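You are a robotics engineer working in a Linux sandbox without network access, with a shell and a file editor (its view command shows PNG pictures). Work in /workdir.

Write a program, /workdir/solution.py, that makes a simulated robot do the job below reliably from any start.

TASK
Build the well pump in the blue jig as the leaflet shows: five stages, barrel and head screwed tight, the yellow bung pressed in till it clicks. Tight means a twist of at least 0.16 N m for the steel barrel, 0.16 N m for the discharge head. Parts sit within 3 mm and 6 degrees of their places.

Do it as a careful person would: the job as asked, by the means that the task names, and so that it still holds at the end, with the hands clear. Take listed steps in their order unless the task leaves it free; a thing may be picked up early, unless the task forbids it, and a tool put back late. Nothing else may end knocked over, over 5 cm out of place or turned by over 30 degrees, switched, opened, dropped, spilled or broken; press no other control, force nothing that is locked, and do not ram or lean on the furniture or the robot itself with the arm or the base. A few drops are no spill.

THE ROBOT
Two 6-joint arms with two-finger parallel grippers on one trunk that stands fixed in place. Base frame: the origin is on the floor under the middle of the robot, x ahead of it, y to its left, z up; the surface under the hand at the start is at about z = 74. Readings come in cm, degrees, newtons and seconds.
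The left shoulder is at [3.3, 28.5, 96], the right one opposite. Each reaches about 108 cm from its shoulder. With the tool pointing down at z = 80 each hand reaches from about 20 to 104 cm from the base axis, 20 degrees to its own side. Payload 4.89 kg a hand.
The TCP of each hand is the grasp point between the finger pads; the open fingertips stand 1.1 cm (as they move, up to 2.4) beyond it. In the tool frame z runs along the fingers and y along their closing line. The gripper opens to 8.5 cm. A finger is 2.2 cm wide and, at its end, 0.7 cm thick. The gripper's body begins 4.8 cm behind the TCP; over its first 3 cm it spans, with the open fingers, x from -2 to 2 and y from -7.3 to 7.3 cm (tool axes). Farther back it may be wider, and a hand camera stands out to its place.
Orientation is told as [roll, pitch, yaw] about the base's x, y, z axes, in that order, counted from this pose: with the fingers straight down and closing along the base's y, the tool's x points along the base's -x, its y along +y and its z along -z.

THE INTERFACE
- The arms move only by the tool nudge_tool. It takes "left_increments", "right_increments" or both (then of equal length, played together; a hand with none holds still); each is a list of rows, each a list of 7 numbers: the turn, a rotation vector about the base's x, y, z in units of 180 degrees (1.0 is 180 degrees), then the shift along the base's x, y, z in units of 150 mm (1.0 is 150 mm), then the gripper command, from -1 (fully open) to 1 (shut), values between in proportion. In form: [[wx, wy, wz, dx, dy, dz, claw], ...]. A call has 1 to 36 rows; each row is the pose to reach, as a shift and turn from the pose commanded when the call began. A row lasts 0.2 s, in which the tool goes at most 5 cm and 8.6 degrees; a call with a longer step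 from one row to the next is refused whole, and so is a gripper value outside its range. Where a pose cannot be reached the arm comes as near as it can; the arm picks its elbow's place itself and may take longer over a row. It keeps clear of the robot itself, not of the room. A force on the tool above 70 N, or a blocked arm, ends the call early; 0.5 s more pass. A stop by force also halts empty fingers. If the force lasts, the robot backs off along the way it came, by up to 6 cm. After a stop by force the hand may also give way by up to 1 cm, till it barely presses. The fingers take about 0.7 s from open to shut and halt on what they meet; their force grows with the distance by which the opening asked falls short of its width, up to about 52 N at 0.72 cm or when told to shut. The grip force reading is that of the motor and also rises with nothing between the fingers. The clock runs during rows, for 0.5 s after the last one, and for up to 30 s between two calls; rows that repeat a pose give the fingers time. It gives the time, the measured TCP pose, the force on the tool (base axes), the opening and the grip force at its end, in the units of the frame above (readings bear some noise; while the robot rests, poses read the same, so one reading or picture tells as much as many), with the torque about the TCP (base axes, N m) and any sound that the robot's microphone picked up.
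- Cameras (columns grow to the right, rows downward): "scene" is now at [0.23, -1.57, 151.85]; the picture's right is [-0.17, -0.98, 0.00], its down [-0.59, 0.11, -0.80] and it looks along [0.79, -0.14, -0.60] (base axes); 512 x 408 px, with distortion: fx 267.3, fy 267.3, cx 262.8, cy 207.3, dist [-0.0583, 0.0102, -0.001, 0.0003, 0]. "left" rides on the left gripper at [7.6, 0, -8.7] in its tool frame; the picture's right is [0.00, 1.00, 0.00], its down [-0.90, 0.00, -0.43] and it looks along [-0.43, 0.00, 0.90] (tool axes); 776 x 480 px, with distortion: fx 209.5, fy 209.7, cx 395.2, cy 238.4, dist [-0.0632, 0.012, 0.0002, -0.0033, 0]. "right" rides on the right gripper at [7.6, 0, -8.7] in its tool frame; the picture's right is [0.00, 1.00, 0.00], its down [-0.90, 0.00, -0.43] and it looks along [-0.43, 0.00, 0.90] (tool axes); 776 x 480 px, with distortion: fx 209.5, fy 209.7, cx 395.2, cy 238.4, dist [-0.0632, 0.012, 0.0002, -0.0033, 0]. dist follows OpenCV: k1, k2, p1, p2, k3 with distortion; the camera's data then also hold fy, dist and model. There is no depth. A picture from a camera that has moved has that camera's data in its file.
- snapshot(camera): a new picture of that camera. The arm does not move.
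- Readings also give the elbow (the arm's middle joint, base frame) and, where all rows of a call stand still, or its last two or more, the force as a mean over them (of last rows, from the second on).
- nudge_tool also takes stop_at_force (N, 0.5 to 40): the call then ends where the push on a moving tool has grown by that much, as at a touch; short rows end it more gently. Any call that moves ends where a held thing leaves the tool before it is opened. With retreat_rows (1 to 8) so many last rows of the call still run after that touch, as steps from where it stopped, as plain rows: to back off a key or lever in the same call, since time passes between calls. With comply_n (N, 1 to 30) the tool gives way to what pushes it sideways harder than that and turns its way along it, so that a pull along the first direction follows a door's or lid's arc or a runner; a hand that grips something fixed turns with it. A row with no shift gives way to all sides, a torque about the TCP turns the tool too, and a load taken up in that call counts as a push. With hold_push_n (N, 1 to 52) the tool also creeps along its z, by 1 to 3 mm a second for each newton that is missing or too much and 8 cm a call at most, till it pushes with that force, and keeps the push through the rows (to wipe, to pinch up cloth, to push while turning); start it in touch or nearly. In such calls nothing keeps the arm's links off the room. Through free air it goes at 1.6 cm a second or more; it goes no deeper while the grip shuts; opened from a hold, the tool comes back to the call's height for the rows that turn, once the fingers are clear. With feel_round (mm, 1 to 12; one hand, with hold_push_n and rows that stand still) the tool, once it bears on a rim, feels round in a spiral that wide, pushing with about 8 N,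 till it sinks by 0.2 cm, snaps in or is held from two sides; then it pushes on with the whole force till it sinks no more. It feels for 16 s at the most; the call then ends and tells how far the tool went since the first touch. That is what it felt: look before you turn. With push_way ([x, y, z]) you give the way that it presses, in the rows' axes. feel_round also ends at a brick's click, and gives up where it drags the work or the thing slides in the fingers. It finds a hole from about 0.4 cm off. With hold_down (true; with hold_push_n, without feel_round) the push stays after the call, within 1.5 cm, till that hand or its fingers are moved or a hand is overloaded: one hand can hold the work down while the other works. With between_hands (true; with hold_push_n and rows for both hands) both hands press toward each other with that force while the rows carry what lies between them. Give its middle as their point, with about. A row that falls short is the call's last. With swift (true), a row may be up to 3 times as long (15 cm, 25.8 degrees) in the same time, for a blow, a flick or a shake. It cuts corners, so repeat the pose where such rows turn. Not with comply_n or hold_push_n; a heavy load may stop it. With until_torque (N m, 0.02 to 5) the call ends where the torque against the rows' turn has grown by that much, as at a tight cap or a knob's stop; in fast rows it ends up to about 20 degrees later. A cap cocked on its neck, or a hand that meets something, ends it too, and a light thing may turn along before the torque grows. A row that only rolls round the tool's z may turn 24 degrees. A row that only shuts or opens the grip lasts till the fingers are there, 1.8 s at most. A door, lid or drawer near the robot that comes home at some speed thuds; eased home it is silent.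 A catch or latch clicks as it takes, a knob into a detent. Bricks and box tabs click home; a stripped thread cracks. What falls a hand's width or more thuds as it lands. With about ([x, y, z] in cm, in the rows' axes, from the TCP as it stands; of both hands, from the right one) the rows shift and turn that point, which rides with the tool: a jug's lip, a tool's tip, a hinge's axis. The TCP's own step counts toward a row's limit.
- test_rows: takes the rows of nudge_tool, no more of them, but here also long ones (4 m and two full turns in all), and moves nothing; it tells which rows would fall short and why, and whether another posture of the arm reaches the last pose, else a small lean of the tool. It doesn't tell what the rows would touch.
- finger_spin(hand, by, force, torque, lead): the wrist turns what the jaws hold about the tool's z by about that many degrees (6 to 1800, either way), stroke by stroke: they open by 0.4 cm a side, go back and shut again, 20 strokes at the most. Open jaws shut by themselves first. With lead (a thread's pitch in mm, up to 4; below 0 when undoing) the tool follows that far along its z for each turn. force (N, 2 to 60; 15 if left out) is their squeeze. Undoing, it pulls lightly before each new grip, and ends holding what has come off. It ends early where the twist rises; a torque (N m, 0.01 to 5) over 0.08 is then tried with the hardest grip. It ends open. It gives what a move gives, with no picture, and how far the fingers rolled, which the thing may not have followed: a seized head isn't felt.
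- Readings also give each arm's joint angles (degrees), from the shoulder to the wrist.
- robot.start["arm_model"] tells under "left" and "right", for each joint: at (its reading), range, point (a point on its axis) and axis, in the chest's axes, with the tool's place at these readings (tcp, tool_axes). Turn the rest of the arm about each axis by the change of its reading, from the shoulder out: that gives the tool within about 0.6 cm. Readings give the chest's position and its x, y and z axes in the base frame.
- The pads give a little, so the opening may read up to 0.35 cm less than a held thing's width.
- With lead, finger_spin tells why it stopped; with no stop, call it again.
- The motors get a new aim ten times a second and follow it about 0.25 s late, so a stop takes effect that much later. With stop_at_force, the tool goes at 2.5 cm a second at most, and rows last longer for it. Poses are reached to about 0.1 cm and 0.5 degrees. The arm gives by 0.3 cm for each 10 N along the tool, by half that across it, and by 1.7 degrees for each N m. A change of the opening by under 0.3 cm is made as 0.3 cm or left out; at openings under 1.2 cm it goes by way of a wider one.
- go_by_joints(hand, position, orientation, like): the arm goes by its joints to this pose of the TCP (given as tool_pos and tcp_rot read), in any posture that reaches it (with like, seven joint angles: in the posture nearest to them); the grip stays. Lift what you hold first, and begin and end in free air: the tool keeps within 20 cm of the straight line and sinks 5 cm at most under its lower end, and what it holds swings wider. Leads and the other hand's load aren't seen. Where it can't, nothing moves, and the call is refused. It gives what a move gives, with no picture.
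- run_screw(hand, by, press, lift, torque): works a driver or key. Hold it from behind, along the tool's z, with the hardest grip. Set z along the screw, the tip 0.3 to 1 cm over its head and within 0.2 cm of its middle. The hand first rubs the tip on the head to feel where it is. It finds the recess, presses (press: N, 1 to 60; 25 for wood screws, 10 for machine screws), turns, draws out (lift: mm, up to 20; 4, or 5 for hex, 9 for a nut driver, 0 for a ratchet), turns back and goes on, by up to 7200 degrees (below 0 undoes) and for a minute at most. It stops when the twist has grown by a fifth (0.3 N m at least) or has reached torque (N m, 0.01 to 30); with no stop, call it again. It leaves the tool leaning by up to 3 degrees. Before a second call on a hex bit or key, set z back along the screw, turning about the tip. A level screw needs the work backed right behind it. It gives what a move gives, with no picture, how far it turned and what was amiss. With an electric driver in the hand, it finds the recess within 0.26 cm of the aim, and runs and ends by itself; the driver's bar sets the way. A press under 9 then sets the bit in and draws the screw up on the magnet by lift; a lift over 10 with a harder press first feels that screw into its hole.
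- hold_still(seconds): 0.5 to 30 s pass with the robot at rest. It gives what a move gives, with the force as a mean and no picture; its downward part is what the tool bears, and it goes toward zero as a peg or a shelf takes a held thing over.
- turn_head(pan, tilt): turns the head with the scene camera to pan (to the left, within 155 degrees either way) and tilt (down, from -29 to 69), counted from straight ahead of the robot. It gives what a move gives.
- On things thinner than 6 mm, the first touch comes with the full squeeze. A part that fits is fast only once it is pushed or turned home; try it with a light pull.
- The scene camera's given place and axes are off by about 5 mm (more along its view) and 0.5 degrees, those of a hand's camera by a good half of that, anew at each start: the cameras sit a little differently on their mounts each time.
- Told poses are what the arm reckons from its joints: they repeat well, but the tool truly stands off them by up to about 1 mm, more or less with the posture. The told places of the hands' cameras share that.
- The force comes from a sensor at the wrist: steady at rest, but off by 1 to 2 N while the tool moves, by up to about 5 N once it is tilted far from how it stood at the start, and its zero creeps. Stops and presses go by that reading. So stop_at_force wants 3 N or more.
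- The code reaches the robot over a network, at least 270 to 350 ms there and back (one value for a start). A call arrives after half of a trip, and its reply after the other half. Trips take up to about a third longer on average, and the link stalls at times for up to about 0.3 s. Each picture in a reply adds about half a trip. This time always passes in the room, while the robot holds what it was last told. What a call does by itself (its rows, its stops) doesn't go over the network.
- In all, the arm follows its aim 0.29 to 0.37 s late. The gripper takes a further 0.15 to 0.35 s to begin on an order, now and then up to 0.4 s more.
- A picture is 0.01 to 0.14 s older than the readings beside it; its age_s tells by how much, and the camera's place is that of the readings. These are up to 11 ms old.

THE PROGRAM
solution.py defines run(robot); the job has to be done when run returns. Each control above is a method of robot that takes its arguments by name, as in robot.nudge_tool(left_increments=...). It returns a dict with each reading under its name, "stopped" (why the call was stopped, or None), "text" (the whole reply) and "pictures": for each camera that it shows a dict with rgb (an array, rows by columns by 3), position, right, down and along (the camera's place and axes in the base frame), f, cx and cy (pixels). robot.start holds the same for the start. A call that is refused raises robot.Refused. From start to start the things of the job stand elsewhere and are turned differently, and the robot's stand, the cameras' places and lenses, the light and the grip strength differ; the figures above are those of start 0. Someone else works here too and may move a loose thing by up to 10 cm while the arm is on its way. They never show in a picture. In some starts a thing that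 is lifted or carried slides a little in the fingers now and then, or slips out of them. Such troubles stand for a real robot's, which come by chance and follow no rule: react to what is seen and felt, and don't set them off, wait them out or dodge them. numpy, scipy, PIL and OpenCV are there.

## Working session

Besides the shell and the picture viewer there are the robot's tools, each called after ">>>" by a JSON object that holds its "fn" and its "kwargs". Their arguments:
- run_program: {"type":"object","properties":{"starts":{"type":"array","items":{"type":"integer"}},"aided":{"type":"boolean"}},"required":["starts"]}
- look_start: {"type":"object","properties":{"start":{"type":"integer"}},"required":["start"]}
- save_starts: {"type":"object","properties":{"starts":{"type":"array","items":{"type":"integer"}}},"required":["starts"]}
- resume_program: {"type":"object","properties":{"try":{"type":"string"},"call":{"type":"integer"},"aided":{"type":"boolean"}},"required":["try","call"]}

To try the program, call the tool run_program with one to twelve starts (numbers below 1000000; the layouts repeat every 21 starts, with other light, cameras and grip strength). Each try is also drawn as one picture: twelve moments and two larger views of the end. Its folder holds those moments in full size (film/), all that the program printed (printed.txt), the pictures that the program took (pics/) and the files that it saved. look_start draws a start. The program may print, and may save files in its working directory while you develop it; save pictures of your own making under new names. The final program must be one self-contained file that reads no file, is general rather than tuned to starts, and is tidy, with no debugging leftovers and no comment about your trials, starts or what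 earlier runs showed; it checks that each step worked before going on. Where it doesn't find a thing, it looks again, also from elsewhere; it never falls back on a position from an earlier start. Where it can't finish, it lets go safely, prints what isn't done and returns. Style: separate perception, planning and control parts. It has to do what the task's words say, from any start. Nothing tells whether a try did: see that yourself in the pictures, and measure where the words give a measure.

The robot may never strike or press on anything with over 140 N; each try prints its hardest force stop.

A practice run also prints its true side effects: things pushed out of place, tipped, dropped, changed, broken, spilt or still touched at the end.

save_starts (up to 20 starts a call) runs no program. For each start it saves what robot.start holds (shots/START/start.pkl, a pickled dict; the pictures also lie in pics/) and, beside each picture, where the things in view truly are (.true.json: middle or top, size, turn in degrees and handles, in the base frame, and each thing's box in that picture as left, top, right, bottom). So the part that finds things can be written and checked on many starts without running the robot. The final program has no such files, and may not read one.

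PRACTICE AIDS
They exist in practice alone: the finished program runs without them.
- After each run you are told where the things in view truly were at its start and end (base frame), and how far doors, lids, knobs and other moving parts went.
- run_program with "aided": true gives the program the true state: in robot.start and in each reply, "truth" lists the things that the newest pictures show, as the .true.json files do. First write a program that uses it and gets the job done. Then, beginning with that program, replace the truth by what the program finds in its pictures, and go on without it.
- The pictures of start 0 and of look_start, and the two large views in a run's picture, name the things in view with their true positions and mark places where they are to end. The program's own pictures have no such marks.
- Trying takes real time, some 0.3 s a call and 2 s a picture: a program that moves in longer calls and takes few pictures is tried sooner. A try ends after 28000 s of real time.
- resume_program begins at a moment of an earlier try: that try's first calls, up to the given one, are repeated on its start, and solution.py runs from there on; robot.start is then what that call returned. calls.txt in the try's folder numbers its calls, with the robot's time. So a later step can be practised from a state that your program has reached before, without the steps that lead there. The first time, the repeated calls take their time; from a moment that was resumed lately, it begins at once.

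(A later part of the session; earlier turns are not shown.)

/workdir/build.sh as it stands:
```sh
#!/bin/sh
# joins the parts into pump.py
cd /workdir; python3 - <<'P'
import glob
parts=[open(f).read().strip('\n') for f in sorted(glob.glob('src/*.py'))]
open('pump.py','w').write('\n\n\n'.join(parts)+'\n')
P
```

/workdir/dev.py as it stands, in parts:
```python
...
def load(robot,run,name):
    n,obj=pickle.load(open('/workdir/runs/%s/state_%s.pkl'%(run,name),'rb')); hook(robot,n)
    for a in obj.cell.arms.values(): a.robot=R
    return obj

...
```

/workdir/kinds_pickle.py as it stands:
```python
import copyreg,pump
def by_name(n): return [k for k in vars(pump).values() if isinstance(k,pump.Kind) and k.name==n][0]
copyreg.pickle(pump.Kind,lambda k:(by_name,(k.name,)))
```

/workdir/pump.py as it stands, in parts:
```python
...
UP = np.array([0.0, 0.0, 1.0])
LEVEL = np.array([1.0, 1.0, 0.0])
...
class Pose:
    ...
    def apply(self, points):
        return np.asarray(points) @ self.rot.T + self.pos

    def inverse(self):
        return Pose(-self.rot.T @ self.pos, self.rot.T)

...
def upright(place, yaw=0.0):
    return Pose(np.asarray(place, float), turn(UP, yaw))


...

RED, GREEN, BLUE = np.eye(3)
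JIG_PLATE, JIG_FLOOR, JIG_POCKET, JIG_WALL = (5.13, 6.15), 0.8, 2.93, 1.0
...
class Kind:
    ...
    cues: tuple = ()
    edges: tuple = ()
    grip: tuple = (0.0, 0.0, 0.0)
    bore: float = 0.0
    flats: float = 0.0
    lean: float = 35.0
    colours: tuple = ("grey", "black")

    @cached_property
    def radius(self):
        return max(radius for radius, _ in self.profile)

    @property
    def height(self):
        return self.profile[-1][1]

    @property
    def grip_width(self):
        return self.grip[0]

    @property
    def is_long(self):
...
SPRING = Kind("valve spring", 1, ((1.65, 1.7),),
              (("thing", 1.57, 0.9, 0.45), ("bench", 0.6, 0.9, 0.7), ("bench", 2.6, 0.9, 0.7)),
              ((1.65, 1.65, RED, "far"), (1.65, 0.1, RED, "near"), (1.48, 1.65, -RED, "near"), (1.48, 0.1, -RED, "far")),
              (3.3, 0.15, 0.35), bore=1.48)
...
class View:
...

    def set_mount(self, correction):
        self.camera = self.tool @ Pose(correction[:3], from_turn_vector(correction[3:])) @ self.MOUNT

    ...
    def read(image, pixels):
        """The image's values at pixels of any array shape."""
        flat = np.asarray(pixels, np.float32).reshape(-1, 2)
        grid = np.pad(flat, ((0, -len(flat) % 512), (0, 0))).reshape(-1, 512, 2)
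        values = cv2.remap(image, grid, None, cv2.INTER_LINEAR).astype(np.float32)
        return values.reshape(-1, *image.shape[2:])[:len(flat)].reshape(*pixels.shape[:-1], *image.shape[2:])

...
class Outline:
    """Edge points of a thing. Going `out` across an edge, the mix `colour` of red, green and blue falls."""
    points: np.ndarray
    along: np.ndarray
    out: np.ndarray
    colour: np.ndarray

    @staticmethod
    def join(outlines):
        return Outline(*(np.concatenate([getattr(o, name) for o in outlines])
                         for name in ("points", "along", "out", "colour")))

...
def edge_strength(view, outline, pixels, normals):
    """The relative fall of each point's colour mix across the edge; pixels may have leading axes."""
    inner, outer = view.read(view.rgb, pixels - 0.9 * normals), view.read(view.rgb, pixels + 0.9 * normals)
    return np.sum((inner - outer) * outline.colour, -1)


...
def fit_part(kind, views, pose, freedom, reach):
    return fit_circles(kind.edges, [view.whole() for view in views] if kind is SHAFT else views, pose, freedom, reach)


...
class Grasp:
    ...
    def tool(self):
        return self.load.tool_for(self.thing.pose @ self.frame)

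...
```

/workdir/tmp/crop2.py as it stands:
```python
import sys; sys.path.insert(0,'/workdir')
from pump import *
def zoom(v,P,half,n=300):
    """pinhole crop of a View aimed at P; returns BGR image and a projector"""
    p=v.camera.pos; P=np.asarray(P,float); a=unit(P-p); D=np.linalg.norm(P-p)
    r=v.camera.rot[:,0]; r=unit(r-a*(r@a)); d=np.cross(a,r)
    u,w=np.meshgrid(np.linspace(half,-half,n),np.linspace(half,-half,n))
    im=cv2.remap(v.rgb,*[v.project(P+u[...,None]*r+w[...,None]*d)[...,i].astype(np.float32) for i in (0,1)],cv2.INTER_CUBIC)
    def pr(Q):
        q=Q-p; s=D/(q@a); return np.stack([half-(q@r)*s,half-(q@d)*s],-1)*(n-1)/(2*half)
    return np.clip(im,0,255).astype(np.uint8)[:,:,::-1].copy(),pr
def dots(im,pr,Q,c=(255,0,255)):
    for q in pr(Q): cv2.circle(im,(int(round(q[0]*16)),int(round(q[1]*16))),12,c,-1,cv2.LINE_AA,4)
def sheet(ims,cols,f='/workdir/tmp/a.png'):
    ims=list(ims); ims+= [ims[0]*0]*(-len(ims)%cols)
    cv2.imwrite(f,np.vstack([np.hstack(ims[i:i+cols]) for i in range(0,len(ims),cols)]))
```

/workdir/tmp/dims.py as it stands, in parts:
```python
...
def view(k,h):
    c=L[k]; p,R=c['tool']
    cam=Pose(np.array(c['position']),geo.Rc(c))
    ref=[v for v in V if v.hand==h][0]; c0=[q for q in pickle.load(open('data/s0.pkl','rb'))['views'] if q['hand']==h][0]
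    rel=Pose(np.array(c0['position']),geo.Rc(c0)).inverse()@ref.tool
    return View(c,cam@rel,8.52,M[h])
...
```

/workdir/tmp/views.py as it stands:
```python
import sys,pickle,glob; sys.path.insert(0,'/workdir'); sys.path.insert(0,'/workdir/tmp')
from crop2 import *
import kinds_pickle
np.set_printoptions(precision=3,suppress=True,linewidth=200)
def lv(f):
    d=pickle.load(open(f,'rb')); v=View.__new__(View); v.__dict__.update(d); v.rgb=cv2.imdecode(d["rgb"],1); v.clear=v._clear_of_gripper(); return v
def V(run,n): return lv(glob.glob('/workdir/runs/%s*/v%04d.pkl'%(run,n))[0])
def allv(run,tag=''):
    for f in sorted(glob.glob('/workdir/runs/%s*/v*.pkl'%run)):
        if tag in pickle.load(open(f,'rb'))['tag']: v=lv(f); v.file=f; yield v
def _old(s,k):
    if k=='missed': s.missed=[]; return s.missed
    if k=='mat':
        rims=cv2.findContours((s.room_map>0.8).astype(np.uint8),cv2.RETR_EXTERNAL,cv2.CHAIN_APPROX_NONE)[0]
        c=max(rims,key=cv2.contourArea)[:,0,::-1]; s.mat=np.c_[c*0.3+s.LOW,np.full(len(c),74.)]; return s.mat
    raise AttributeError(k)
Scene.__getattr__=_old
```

View /workdir/tmp/a.png

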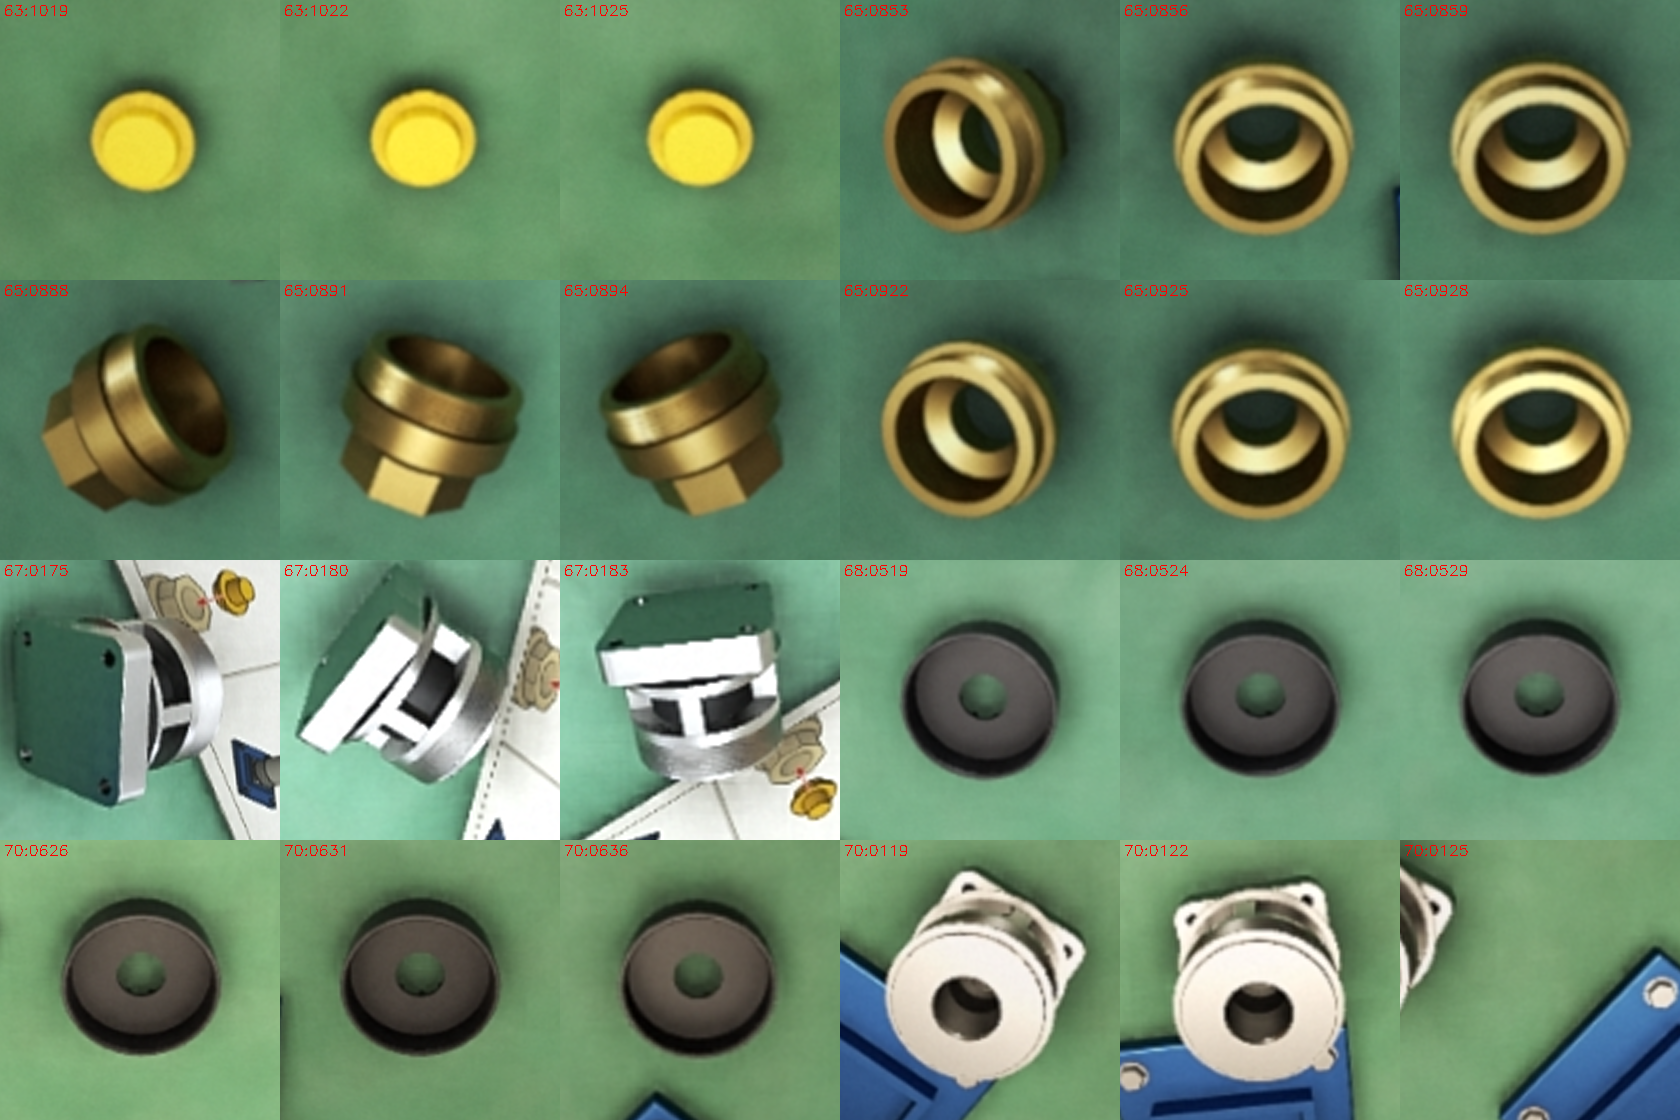

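```bash
cd /workdir; for r in runs/019* runs/020* runs/021*; do echo -n "$r $(grep -c 'HELD none' $r/log.txt) $(grep -c 'check_hold F' $r/log.txt) $(grep -c 'find_guide/move' $r/log.txt) | "; done; echo; awk '/STATE b16/,/STATE b17/' runs/021_start66/log.txt | cut -c1-200 | grep -v travel; grep -h "LEFT 16\|RESULT 16" runs/019*/log.txt runs/020*/log.txt runs/021*/log.txt
```

```text
runs/019_start1 0 77 0 | runs/019_start21 0 0 0 | runs/019_start22 0 0 0 | runs/019_start23 0 0 0 | runs/019_start24 0 93 0 | runs/019_start26 0 0 0 | runs/019_start30 0 0 0 | runs/019_start4 0 82 0 | runs/019_start5 0 0 0 | runs/019_start6 0 0 0 | runs/019_start7 0 85 0 | runs/019_start8 0 0 0 | runs/020_start42 0 8 0 | runs/020_start43 0 16 0 | runs/020_start44 0 14 0 | runs/020_start45 0 14 0 | runs/020_start46 0 4 0 | runs/020_start47 0 16 0 | runs/020_start48 0 16 0 | runs/020_start49 0 16 0 | runs/020_start50 0 15 0 | runs/020_start51 0 14 0 | runs/021_start63 0 82 1 | runs/021_start64 6 109 4 | runs/021_start65 0 84 1 | runs/021_start66 0 84 0 | runs/021_start67 0 1 0 | runs/021_start68 0 30 0 | runs/021_start69 0 7 0 | runs/021_start70 0 44 0 | runs/021_start71 0 9 0 | runs/021_start72 0 10 0 | 
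STATE b16 679
682 LOOK l fetch/take/inspect/sight F [ 0.7 -1.6 -1.8] T [0.05 0.02 0.07] gap 4.79
685 LOOK l fetch/take/grip/sight F [ 1.  -1.2 -1.1] T [0.05 0.07 0.03] gap 4.79
686 t1164 l grip/move/follow2 n1 tcp [87.61 31.76 79.19] az -47 off [ 0.    0.05 -0.  ] F [ 0.9 -1.4 -1.3] T [0.07 0.06 0.06] gap 4.79 0.0 
687 t1167 l fetch/take/grip/feel n7 tcp [87.62 31.74 76.65] az -47 off [0.01 0.03 0.01] F [ 0.3 -1.5 -1. ] T [0.11 0.03 0.09] gap 4.79 0.1 
688 t1169 l take/grip/shut/set_gap n1 tcp [87.61 31.74 76.68] az -47 off [0.   0.03 0.04] F [ 0.7 -1.5  1.2] T [0.05 0.03 0.07] gap 3.26 56.6 
690 t1172 l grip/move/follow2 n4 part [88.08 31.17 76.4 ] az -47 off [-0.04  0.01 -0.1 ] F [ 0.7 -1.3 -1.8] T [0.02 0.02 0.05] gap 3.26 56.3 
692 LOOK l fetch/take/grip/check_hold F [ 0.4 -0.9 -2. ] T [-0.02 -0.01  0.05] gap 3.26
696 LOOK l do/fit/line_up/check_hold F [ 0.6 -1.1 -2. ] T [-0.02  0.04  0.01] gap 3.26
HELD slid valve spring [ 0.22  0.05 -0.55] 6.7 []
697 t1183 l line_up/move/follow2 n4 part [84.56  3.59 92.57] az -77 off [ 0.05 -0.07 -0.03] F [ 0.6 -1.1 -1.7] T [-0.01  0.09 -0.01] gap 3.26 56.7 
699 LOOK l do/fit/line_up/check_hold F [ 0.5 -1.3 -1.5] T [ 0.03  0.09 -0.01] gap 3.26
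700 t1187 l line_up/move/follow2 n4 part [86.11  0.07 92.16] az -78 off [ 0.01 -0.    0.06] F [ 0.5 -1.  -1.9] T [-0.02  0.08 -0.01] gap 3.26 56.7 
702 LOOK l do/fit/line_up/check_hold F [ 0.8 -1.  -1.6] T [-0.02  0.11 -0.03] gap 3.26
703 t1190 l line_up/move/follow2 n1 part [86.06  0.04 92.03] az -78 off [-0.04 -0.04 -0.07] F [ 0.7 -1.2 -1.6] T [ 0.01  0.09 -0.03] gap 3.26 56.5 
705 LOOK l do/fit/line_up/check_hold F [ 0.7 -1.2 -1.6] T [ 0.02  0.08 -0.02] gap 3.26
706 t1193 l line_up/move/follow2 n1 part [86.2   0.17 92.13] az -77 off [0.07 0.06 0.04] F [ 0.9 -1.1 -2.2] T [-0.03  0.1  -0.06] gap 3.26 56.7 
708 LOOK l do/fit/line_up/check_hold F [ 1.2 -1.2 -2. ] T [-0.01  0.13 -0.06] gap 3.26
709 t1199 l fit/low2/lower/feel n15 part [85.9   0.27 90.41] az -77 off [ 0.03 -0.01  0.01] F [ 0.9 -1.4 -1.5] T [ 0.06  0.1  -0.01] gap 3.26 56.9 
710 t1201 l fit/low2/lower/feel n6 part [85.91  0.27 89.74] az -77 off [ 0.03 -0.01  0.05] F [ 0.9 -1.4  0.9] T [ 0.03  0.09 -0.03] gap 3.26 56.5 
711 t1203 l low2/lower/push/feel n7 part [85.92  0.27 89.75] az -77 off [0.05 0.01 0.87] F [ 0.7 -1.4 -0.2] T [ 0.    0.05 -0.01] gap 3.26 56.7 STOP row 6 (
LEFT 16 -0.45
712 t1204 l rel2/release/let_go/set_gap n1 tcp [86.1   0.86 92.94] az -77 off [ 0.   -0.01 -0.07] F [ 0.8 -1.3 -1.1] T [ 0.06  0.1  -0.03] gap 4.83 0.2 
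713 t1206 l release/move/follow2 n3 tcp [86.07  0.86 95.44] az -77 off [-0.03 -0.01 -0.02] F [ 1.  -1.3 -2.4] T [-0.03  0.1  -0.06] gap 4.83 0.0 
715 LOOK l do2/do/rel2/release F [ 0.9 -1.5 -2.2] T [ 0.    0.08 -0.05] gap 4.83
716 t1210 l release/move/follow2 n6 tcp [84.28  8.64 95.47] az -77 off [ 0.02 -0.01  0.04] F [ 1.  -1.5 -1.9] T [ 0.03  0.09 -0.03] gap 4.83 0.1 
718 LOOK l do2/do/rel2/release F [ 1.  -1.5 -1.9] T [ 0.03  0.09 -0.03] gap 4.83
RESULT 16 valve spring left part [85.92  0.27 89.75] False []
STATE trace16_718 718
722 LOOK l trace2/trace/overlook/look_from F [ 0.8 -1.3 -1.8] T [0.04 0.03 0.04] gap 4.83
727 LOOK l trace2/trace/overlook/look_from F [ 0.8 -1.4 -1.4] T [ 0.04  0.1  -0.03] gap 4.83
730 LOOK l trace2/trace/overlook/look_from F [ 1.5 -1.1 -1.3] T [ 0.06  0.24 -0.14] gap 4.83
TRACE 16 730 True
731 t1232 l park/go/follow2 n18 tcp [55.03 47.99 97.99] az -50 off [ 0.03 -0.01 -0.01] F [ 1.3 -1.4 -1.5] T [0.06 0.1  0.01] gap 4.83 0.0 
736 LOOK r fetch/take/grip/sight F [0.6 0.2 1.3] T [-0.14  0.1   0.  ] gap 4.79
737 t1243 r grip/move/follow2 n1 tcp [85.86 -0.57 95.92] az 68 off [-0.01  0.09  0.02] F [0.5 0.3 1.7] T [-0.19  0.09 -0.01] gap 4.79 0.0 
738 t1246 r fetch/take/grip/feel n7 tcp [85.85 -0.6  93.31] az 68 off [-0.02  0.06 -0.04] F [1.1 0.4 1.6] T [-0.18  0.16  0.03] gap 4.79 0.1 
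739 t1248 r take/grip/shut/set_gap n1 tcp [85.85 -0.6  93.3 ] az 68 off [-0.02  0.06 -0.05] F [1.  0.3 2. ] T [-0.16  0.17  0.03] gap 3.23 57.1 
741 t1251 r fit/low2/lower/feel n3 part [86.15  0.03 90.71] az 68 off [-0.01 -0.01  0.31] F [1.  0.4 2.3] T [-0.18  0.14  0.02] gap 3.23 57.4 STOP row 3 (
742 t1253 r low2/lower/push/feel n12 part [86.13  0.02 90.71] az 68 off [-0.02 -0.01  1.33] F [0.9 0.4 2.7] T [-0.16  0.14  0.01] gap 3.23 56.7 STOP row 6 (
LEFT 16 0.51
STATE blocked16_742 742
   # 743 the right tool went since the first touch: [0.08, 0.2, -0.12]
743 t1271 r do/fit/work2/work_in n3 part [86.21  0.22 90.62] az 68 off [ 0.08  0.19 -0.09] F [-2.2 -0.7 10.4] T [-0.15  0.34  0.05] gap 3.2 56.8 
745 t1274 r work2/work_in/push/feel n11 part [86.24  0.2  90.63] az 68 off [0.02 0.   1.25] F [0.6 0.3 3.8] T [-0.14  0.12  0.02] gap 3.2 57.0 STOP row 7 (
746 t1276 r rel2/release/let_go/set_gap n1 tcp [85.93 -0.36 93.19] az 68 off [ 0.    0.07 -0.03] F [0.6 0.4 1.3] T [-0.17  0.08 -0.02] gap 4.79 0.0 
747 t1277 r release/move/follow2 n3 tcp [85.91 -0.37 95.63] az 68 off [-0.02  0.06 -0.04] F [1.  0.2 1. ] T [-0.12  0.14  0.02] gap 4.79 0.0 
749 LOOK r do2/do/rel2/release F [1.  0.4 1.1] T [-0.16  0.13  0.01] gap 4.79
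750 t1281 r release/move/follow2 n6 tcp [82.97 -7.82 95.57] az 68 off [ 0.03 -0.03 -0.03] F [0.5 0.3 1.6] T [-0.19  0.11 -0.04] gap 4.79 0.0 
752 LOOK r do2/do/rel2/release F [0.7 0.3 1.4] T [-0.17  0.13 -0.02] gap 4.79
RESULT 16 valve spring right part [86.24  0.2  90.63] True [([86.2, 0.2, 91.0], 52.0, 0, 90.2)]
DONE 16 real 534 s
STATE b17 752
LEFT 16 1.36
RESULT 16 valve spring left part [85.83  4.95 90.2 ] seen (array([-0.14,  0.1 , -1.01]), 0.8) []
LEFT 16 -0.04
RESULT 16 valve spring left part [86.18 -0.02 90.2 ] seen (array([-0.25,  0.09, -0.75]), 4.0) []
LEFT 16 -0.01
RESULT 16 valve spring left part [86.2   5.01 90.2 ] seen (array([-0.08,  0.27, -0.32]), 4.6) []
LEFT 16 -0.03
RESULT 16 valve spring left part [86.06  0.07 90.2 ] seen (array([-0.  , -0.04, -0.18]), 2.7) []
LEFT 16 -0.04
RESULT 16 valve spring left part [86.25 -5.09 90.16] False [([86.2, -5.0, 91.0], -62.0, 0, 90.2)]
LEFT 16 0.30
RESULT 16 valve spring left part [86.37  4.86 90.49] True []
LEFT 16 -0.02
RESULT 16 valve spring left part [85.93 -0.07 90.18] False [([86.0, 0.1, 91.0], -49.0, 0, 90.2)]
LEFT 16 -0.45
RESULT 16 valve spring left part [85.92  0.27 89.75] False []
LEFT 16 0.51
RESULT 16 valve spring right part [86.24  0.2  90.63] True [([86.2, 0.2, 91.0], 52.0, 0, 90.2)]
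```

```bash
cd /workdir; cat > tmp/t53.py <<'P'
import sys; sys.path.insert(0,'/workdir/tmp')
from views import *
ims=[]
for run in ['021_start63','021_start64','021_start65','021_start66']:
    vs=[v for v in allv(run) if v.step==16]
    held=[v for v in vs if v.load]; rel=[v for v in vs if 'release' in v.tag][:2]
    for v in [held[0],held[1],held[2],held[-1]]:
        p=v.tool@v.load.in_tool; im,pr=zoom(v,p.apply(UP*.85),3.2,280); cv2.putText(im,run[-2:]+':%d'%v.n,(3,15),0,0.5,(0,0,255),1); ims.append(im)
    for v in rel:
        im,pr=zoom(v,p.pos*LEVEL+UP*91,3.2,280); cv2.putText(im,run[-2:]+':%d'%v.n,(3,15),0,0.5,(0,0,255),1); ims.append(im)
sheet(ims,6)
P
python3 tmp/t53.py
```

```text
(no output)
```

View /workdir/tmp/a.png

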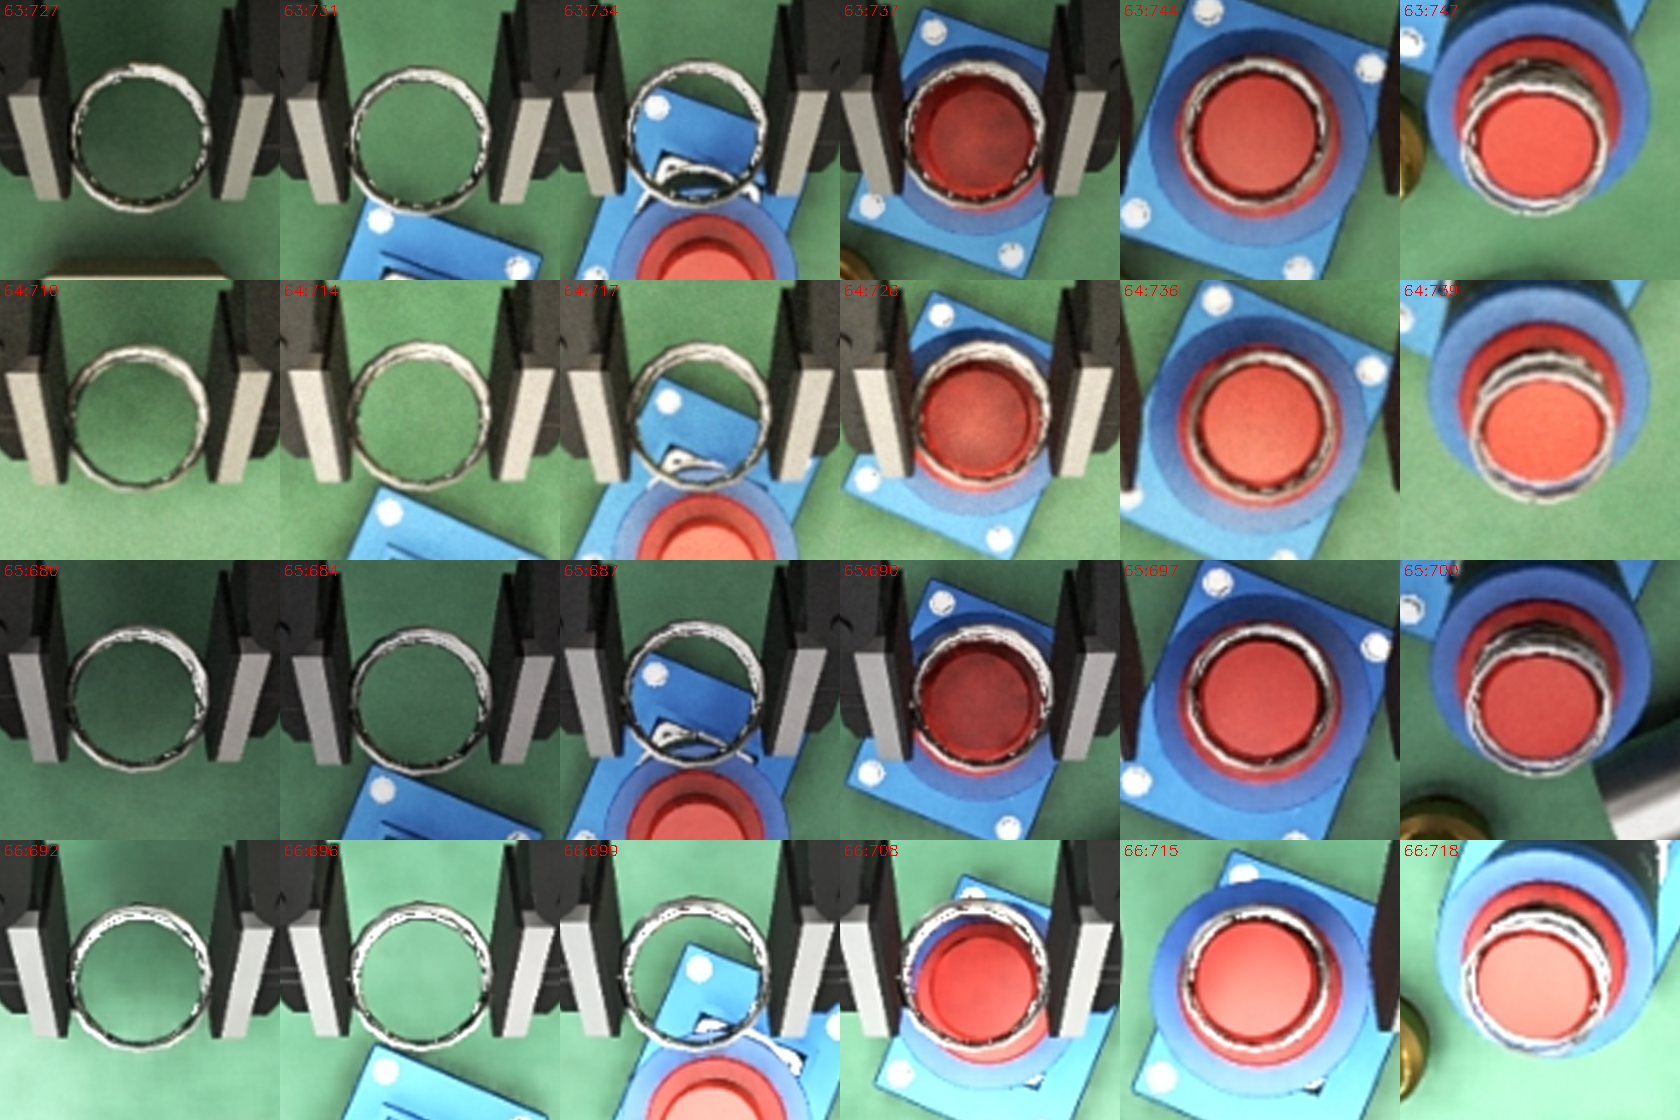

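```bash
cd /workdir; cp -r src tmp/src_v4; python3 - <<'P'
import re
def sub(f,a,b,n=1):
    s=open(f).read(); assert s.count(a)>=1,(f,a); open(f,'w').write(s.replace(a,b) if n==0 else s.replace(a,b,n))
sub('src/b_shapes.py','RED, GREEN, BLUE = np.eye(3)','RED, GREEN, BLUE, GREY = np.eye(4)')
sub('src/b_shapes.py','((1.65, 1.65, RED, "far"), (1.65, 0.1, RED, "near"), (1.48, 1.65, -RED, "near"), (1.48, 0.1, -RED, "far"))','((1.65, 1.65, GREY, "far"), (1.65, 0.1, GREY, "near"), (1.48, 1.65, -GREY, "near"), (1.48, 0.1, -GREY, "far"))')
sub('src/c1_view.py','''    def set_mount(self, correction):''','''    @cached_property
    def planes(self):
        """Red, green, blue and how grey each pixel is."""
        return np.dstack([self.rgb, 255 * (self.rgb.min(2) + 20.0) / (self.rgb.max(2) + 20.0)]).astype(np.uint8)

    def set_mount(self, correction):''')
sub('src/c1_view.py','view.read(view.rgb, pixels - 0.9 * normals), view.read(view.rgb, pixels + 0.9 * normals)','view.read(view.planes, pixels - 0.9 * normals), view.read(view.planes, pixels + 0.9 * normals)')
sub('src/c1_view.py','the mix `colour` of red, green and blue falls','the mix `colour` of a view\'s planes falls')
P
./build.sh; cat > tmp/t54.py <<'P'
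import sys; sys.path.insert(0,'/workdir/tmp')
from views import *
import pump
runs=['018_start0','019_start1','019_start24','019_start4','019_start7','021_start63','021_start64','021_start65','021_start66']
data={}
for run in runs:
    vs=[]
    for f in sorted(glob.glob('/workdir/runs/%s/v*.pkl'%run)):
        d=pickle.load(open(f,'rb'))
        if d.get('step')==16: d['truth']=[t for t in d['truth'] or [] if 'spring' in t['name']]; v=lv(f); v.truth=d['truth']; vs.append(v)
    data[run]=vs
pickle.dump(data,open('/workdir/tmp/spring.pkl','wb')); print({k:len(v) for k,v in data.items()})
P
python3 tmp/t54.py; cat > tmp/t55.py <<'P'
import sys; sys.path.insert(0,'/workdir/tmp')
from views import *
data=pickle.load(open('/workdir/tmp/spring.pkl','rb'))
def edges(c,ro,ri,hi,lo): return ((ro,hi,c,"far"),(ro,lo,c,"near"),(ri,hi,-c,"near"),(ri,lo,-c,"far"))
for name,e in (('red',edges(RED,1.65,1.48,1.65,.1)),('grey',edges(GREY,1.65,1.48,1.65,.1)),('grey2',edges(GREY,1.62,1.46,1.55,.2))):
    print(name); K=replace(SPRING,edges=e)
    for run,vs in data.items():
        held=[v for v in vs if v.load]
        if not held: continue
        it=held[0].load.in_tool; out=[]
        for v in held:
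            if v.hand!=held[0].hand: continue
            p0=v.tool@it; a,s=fit_part(K,[v],p0,[.5,.5,0,0,0,0],.4); b,s2=fit_part(K,[v],p0,[.5,.5,.5,8,8,0],.8)
            d=p0.rot.T@(a.pos-p0.pos); out.append('%5.2f %5.2f %.2f|%.2f'%(d[0],d[1],s,s2)); last=a
        rel=[v for v in vs if 'release' in v.tag][:2]; seat=upright(last.pos*LEVEL+UP*90.2); p,s=fit_part(K,rel,seat,[.3,.3,.6,4,4,0],.5)
        print(run[-7:],'  '.join(out[:4]),' REL',(p.pos-seat.pos).round(2),'%.1f %.2f'%(p.tilt,s))
P
python3 tmp/t55.py
```

```text
{'018_start0': 0, '019_start1': 9, '019_start24': 10, '019_start4': 10, '019_start7': 10, '021_start63': 11, '021_start64': 10, '021_start65': 11, '021_start66': 16}
red
_start1 -0.03  0.02 0.51|0.52   0.02 -0.06 0.39|0.52   0.02 -0.06 0.45|0.46   0.12 -0.10 0.56|0.56  REL [0. 0. 0.] 0.0 0.00
start24 -0.02 -0.01 0.64|0.65  -0.03 -0.01 0.64|0.66  -0.02 -0.02 0.58|0.70   0.03 -0.06 0.48|0.78  REL [0. 0. 0.] 0.0 0.00
_start4 -0.02 -0.03 0.60|0.44  -0.00 -0.03 0.63|0.55   0.01 -0.02 0.65|0.62   0.02 -0.06 0.47|0.67  REL [0. 0. 0.] 0.0 0.00
_start7  0.05 -0.03 0.47|0.50   0.05  0.00 0.54|0.62   0.05  0.00 0.62|0.71   0.07  0.02 0.52|0.62  REL [0. 0. 0.] 0.0 0.00
start63  0.03  0.08 0.43|0.55   0.11 -0.08 0.35|0.39   0.15 -0.08 0.34|0.41   0.12 -0.05 0.40|0.53  REL [-0.11 -0.02  0.  ] 1.8 0.47
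start64  0.00 -0.09 0.52|0.62  -0.01 -0.07 0.56|0.64   0.01 -0.07 0.61|0.60   0.08 -0.09 0.39|0.71  REL [ 0.22 -0.07 -0.91] 4.1 0.31
start65 -0.09  0.01 0.44|0.56   0.13 -0.04 0.37|0.41  -0.09 -0.08 0.48|0.56  -0.05 -0.10 0.48|0.59  REL [0.   0.   0.97] 5.8 0.57
start66  0.00 -0.04 0.70|0.63   0.16 -0.01 0.36|0.39   0.01 -0.03 0.60|0.57   0.19 -0.02 0.40|0.56  REL [ 0.14  0.07 -0.96] 0.7 0.36
grey
_start1 -0.02 -0.02 0.69|0.66   0.00 -0.05 0.57|0.64  -0.01 -0.04 0.64|0.73  -0.01 -0.03 0.77|0.76  REL [0. 0. 0.] 0.0 0.00
start24 -0.03 -0.00 0.78|0.82  -0.00  0.00 0.80|0.77   0.01 -0.00 0.67|0.83   0.01  0.01 0.76|0.79  REL [0. 0. 0.] 0.0 0.00
_start4 -0.03 -0.03 0.60|0.67   0.01 -0.02 0.73|0.69   0.02 -0.01 0.68|0.80   0.02 -0.02 0.65|0.80  REL [0. 0. 0.] 0.0 0.00
_start7 -0.02 -0.02 0.68|0.61  -0.01  0.02 0.67|0.74   0.02 -0.01 0.70|0.80   0.05 -0.00 0.79|0.85  REL [0. 0. 0.] 0.0 0.00
start63  0.00  0.03 0.58|0.67  -0.02  0.02 0.55|0.64  -0.01  0.00 0.53|0.69   0.00  0.03 0.60|0.80  REL [0.05 0.04 0.08] 1.4 0.70
start64 -0.03 -0.08 0.70|0.63  -0.02 -0.08 0.68|0.67  -0.01 -0.06 0.66|0.78  -0.02 -0.06 0.63|0.75  REL [ 0.03 -0.17 -0.04] 1.9 0.70
start65 -0.09 -0.06 0.67|0.76  -0.09 -0.07 0.59|0.61  -0.04 -0.07 0.61|0.66  -0.03 -0.07 0.70|0.75  REL [-0.06  0.04 -0.04] 1.6 0.75
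start66 -0.01 -0.02 0.78|0.80   0.01 -0.00 0.71|0.80   0.02 -0.01 0.69|0.80   0.03 -0.03 0.63|0.74  REL [ 0.05  0.07 -0.14] 3.1 0.62
grey2
_start1 -0.02 -0.01 0.69|0.68  -0.00 -0.03 0.69|0.79  -0.02 -0.03 0.82|0.77  -0.02 -0.00 0.76|0.74  REL [0. 0. 0.] 0.0 0.00
start24 -0.01  0.02 0.69|0.83  -0.00  0.01 0.75|0.87  -0.01  0.01 0.80|0.86  -0.01  0.05 0.70|0.89  REL [0. 0. 0.] 0.0 0.00
_start4 -0.03  0.00 0.58|0.72   0.00 -0.01 0.69|0.82   0.02  0.01 0.80|0.80  -0.03  0.02 0.60|0.98  REL [0. 0. 0.] 0.0 0.00
_start7 -0.00  0.02 0.69|0.67   0.01  0.02 0.85|0.85   0.01  0.01 0.84|0.80   0.03  0.00 0.66|0.93  REL [0. 0. 0.] 0.0 0.00
start63  0.03  0.02 0.66|0.67   0.03  0.01 0.61|0.62   0.02  0.01 0.69|0.79   0.01  0.06 0.67|0.63  REL [0.06 0.03 0.19] 1.3 0.73
start64 -0.02 -0.05 0.65|0.69  -0.01 -0.06 0.71|0.71  -0.01 -0.05 0.81|0.78  -0.03 -0.03 0.73|0.80  REL [ 0.05 -0.21  0.1 ] 1.2 0.77
start65 -0.07 -0.03 0.75|0.77  -0.05 -0.05 0.68|0.65  -0.05 -0.05 0.68|0.73  -0.06 -0.03 0.66|0.68  REL [-0.05 -0.    0.07] 1.1 0.79
start66 -0.02  0.00 0.70|0.80   0.01 -0.02 0.71|0.84  -0.00 -0.01 0.76|0.91  -0.01  0.00 0.66|0.69  REL [0.06 0.   0.09] 2.9 0.68
```

```bash
cd /workdir; sed -i 's/((1.65, 1.65, GREY, "far"), (1.65, 0.1, GREY, "near"), (1.48, 1.65, -GREY, "near"), (1.48, 0.1, -GREY, "far"))/((1.62, 1.55, GREY, "far"), (1.62, 0.2, GREY, "near"), (1.46, 1.55, -GREY, "near"), (1.46, 0.2, -GREY, "far"))/' src/b_shapes.py; ./build.sh; cat > tmp/t56.py <<'P'
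import sys; sys.path.insert(0,'/workdir/tmp')
from views import *
from collections import defaultdict
rows=defaultdict(list)
for f in sorted(glob.glob('/workdir/runs/0[12][901]_start*/v*.pkl')):
    if not f.split('/')[-2][:3] in ('019','020','021'): continue
    d=pickle.load(open(f,'rb'))
    if not d.get('load') or 'check_hold' not in d['tag']: continue
    v=lv(f); K=v.load.kind
    if 'grip/check_hold' in v.tag: it=v.load.in_tool; first=True
    else: first=False
    p0=v.tool@it; a,s=fit_part(K,[v],p0,[.5,.5,0,0,0,0],.4); b,s2=fit_part(K,[v],p0,[.5,.5,.5,8,8,0],.8)
    rel=p0.inverse()@b; rows[K.name].append((s,s2,rel.pos[2],rel.tilt,np.linalg.norm((p0.inverse()@a).pos),f[14:]))
    if first and s>0.3: it=v.tool.inverse()@a
pickle.dump(dict(rows),open('/workdir/tmp/held.pkl','wb'))
for k,r in rows.items():
    A=np.array([x[:5] for x in r]); print('%-16s n%3d'%(k,len(r)),'s',np.percentile(A[:,0],[0,5,50]).round(2),'gain',np.percentile(A[:,1]-A[:,0],[50,95,100]).round(2),'dz',np.percentile(A[:,2],[0,5,50,95,100]).round(2),'tilt',np.percentile(A[:,3],[50,95,100]).round(1),'lat',np.percentile(A[:,4],[50,95,100]).round(2))
    for x in r:
        if x[0]<0.42 or (x[1]>max(x[0]+.15,.5) and (abs(x[2])>.2 or x[3]>3)): print('      ',np.round(x[:5],2),x[5])
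P
time python3 tmp/t56.py
```

```text
suction housing  n 60 s [0.59 0.68 0.92] gain [0.03 0.28 0.39] dz [-0.15 -0.15 -0.02  0.1   0.12] tilt [0.8 1.3 1.4] lat [0.01 0.07 0.1 ]
strainer band    n 72 s [0.59 0.62 0.75] gain [0.06 0.22 0.26] dz [-0.11 -0.1  -0.03  0.06  0.1 ] tilt [1.7 2.7 3.4] lat [0.01 0.06 0.2 ]
pump shaft       n 64 s [1. 1. 1.] gain [0. 0. 0.] dz [-0.2  -0.19 -0.08 -0.02  0.02] tilt [0.1 0.3 0.4] lat [0.01 0.08 0.11]
impeller         n224 s [0.92 0.94 0.99] gain [0.   0.01 0.02] dz [-0.11 -0.09 -0.04  0.03  0.05] tilt [0.4 0.8 1. ] lat [0.   0.06 0.13]
diffuser         n211 s [0.21 0.47 0.7 ] gain [0.02 0.28 0.39] dz [-0.25 -0.22 -0.08 -0.01  0.11] tilt [1.  2.3 6. ] lat [0.02 0.11 0.22]
       [ 0.42  0.72 -0.2   1.77  0.03] 019_start7/v0340.pkl
       [ 0.69  1.   -0.22  1.09  0.04] 019_start7/v0347.pkl
       [ 0.64  0.89 -0.21  0.49  0.01] 019_start7/v0350.pkl
       [ 0.58  0.89 -0.23  1.59  0.01] 019_start7/v0353.pkl
       [ 0.66  0.97 -0.21  1.22  0.03] 019_start7/v0423.pkl
       [ 0.69  0.88 -0.21  0.57  0.01] 019_start7/v0426.pkl
       [ 0.49  0.81 -0.23  0.79  0.01] 019_start7/v0429.pkl
       [ 0.36  0.58 -0.19  0.89  0.03] 019_start7/v0491.pkl
       [ 0.59  0.96 -0.21  0.66  0.03] 019_start7/v0498.pkl
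       [ 0.65  0.85 -0.23  1.54  0.02] 019_start7/v0501.pkl
       [ 0.49  0.76 -0.22  0.98  0.  ] 019_start7/v0504.pkl
       [ 0.47  0.76 -0.23  0.16  0.01] 019_start7/v0507.pkl
       [ 0.29  0.5  -0.18  0.48  0.12] 019_start7/v0590.pkl
       [ 0.59  0.97 -0.23  1.06  0.11] 019_start7/v0597.pkl
       [ 0.64  0.86 -0.23  1.4   0.1 ] 019_start7/v0600.pkl
       [ 0.21  0.55 -0.23  2.36  0.12] 019_start7/v0603.pkl
       [ 0.43  0.71 -0.24  0.79  0.09] 019_start7/v0606.pkl
       [ 0.44  0.72 -0.25  0.89  0.11] 019_start7/v0609.pkl
       [ 0.36  0.41 -0.09  0.83  0.04] 020_start44/v1009.pkl
       [0.36 0.36 0.03 1.49 0.22] 020_start47/v0854.pkl
       [ 0.66  0.84 -0.13  3.46  0.04] 021_start70/v0551.pkl
bronze bush      n 43 s [0.83 0.87 1.  ] gain [0.   0.07 0.17] dz [-0.24 -0.22 -0.12  0.14  0.22] tilt [0.6 1.3 1.6] lat [0.01 0.06 0.13]
       [ 0.83  1.   -0.21  1.08  0.  ] 019_start1/v0612.pkl
valve seat       n 44 s [0.81 0.82 0.92] gain [0.   0.02 0.03] dz [-0.03 -0.02  0.04  0.12  0.13] tilt [0.8 1.3 2.3] lat [0.01 0.09 0.11]
valve poppet     n 46 s [0.76 0.8  0.98] gain [0.   0.1  0.22] dz [-0.04 -0.03  0.05  0.12  0.15] tilt [0.5 1.1 2.3] lat [0.01 0.08 0.11]
valve spring     n 51 s [0.58 0.61 0.69] gain [0.06 0.22 0.36] dz [-0.19 -0.1   0.02  0.21  0.3 ] tilt [1.6 3.2 3.6] lat [0.02 0.06 0.08]
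       [0.62 0.98 0.09 3.27 0.02] 019_start4/v0723.pkl
       [0.63 0.8  0.17 3.64 0.02] 019_start4/v0726.pkl
       [0.63 0.89 0.04 3.14 0.03] 019_start4/v0729.pkl
       [0.69 0.87 0.3  2.84 0.04] 019_start7/v0757.pkl
       [0.66 0.82 0.28 2.49 0.06] 020_start48/v0195.pkl
steel barrel     n 72 s [0.11 0.13 0.64] gain [0.1  0.4  0.48] dz [-0.68 -0.47  0.02  0.11  0.13] tilt [0.5 1.7 2.4] lat [0.02 0.1  0.19]
       [ 0.2   0.16 -0.14  1.79  0.11] 021_start64/v0781.pkl
       [ 0.14  0.21 -0.2   1.68  0.19] 021_start64/v0784.pkl
       [ 0.12  0.16 -0.12  1.6   0.1 ] 021_start64/v0787.pkl
       [ 0.12  0.2  -0.68  2.4   0.09] 021_start64/v0790.pkl
       [ 0.12  0.19 -0.45  1.9   0.09] 021_start64/v0793.pkl
       [ 0.11  0.19 -0.52  2.05  0.1 ] 021_start64/v0796.pkl
       [ 0.31  0.61 -0.46  0.71  0.02] 021_start64/v0890.pkl
       [ 0.29  0.6  -0.47  0.78  0.02] 021_start64/v0893.pkl
       [ 0.25  0.59 -0.46  0.74  0.02] 021_start64/v0896.pkl
       [ 0.27  0.64 -0.47  0.72  0.02] 021_start64/v0899.pkl
discharge head   n 22 s [0.66 0.77 0.92] gain [0.03 0.14 0.25] dz [0.05 0.08 0.13 0.24 0.42] tilt [0.5 1.1 1.9] lat [0.02 0.06 0.08]
       [0.66 0.91 0.24 0.22 0.08] 020_start46/v0219.pkl
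yellow bung      n 21 s [0.61 0.62 0.8 ] gain [0.09 0.26 0.36] dz [-0.27 -0.25 -0.17 -0.04 -0.02] tilt [0.8 2.2 2.4] lat [0.04 0.15 0.25]
       [ 0.61  0.97 -0.27  0.15  0.02] 021_start64/v1125.pkl
       [ 0.69  0.94 -0.23  0.82  0.02] 021_start64/v1131.pkl
       [ 0.74  1.   -0.25  0.57  0.01] 021_start64/v1134.pkl
real	1m1.512s
user	0m56.131s
sys	0m1.442s
```

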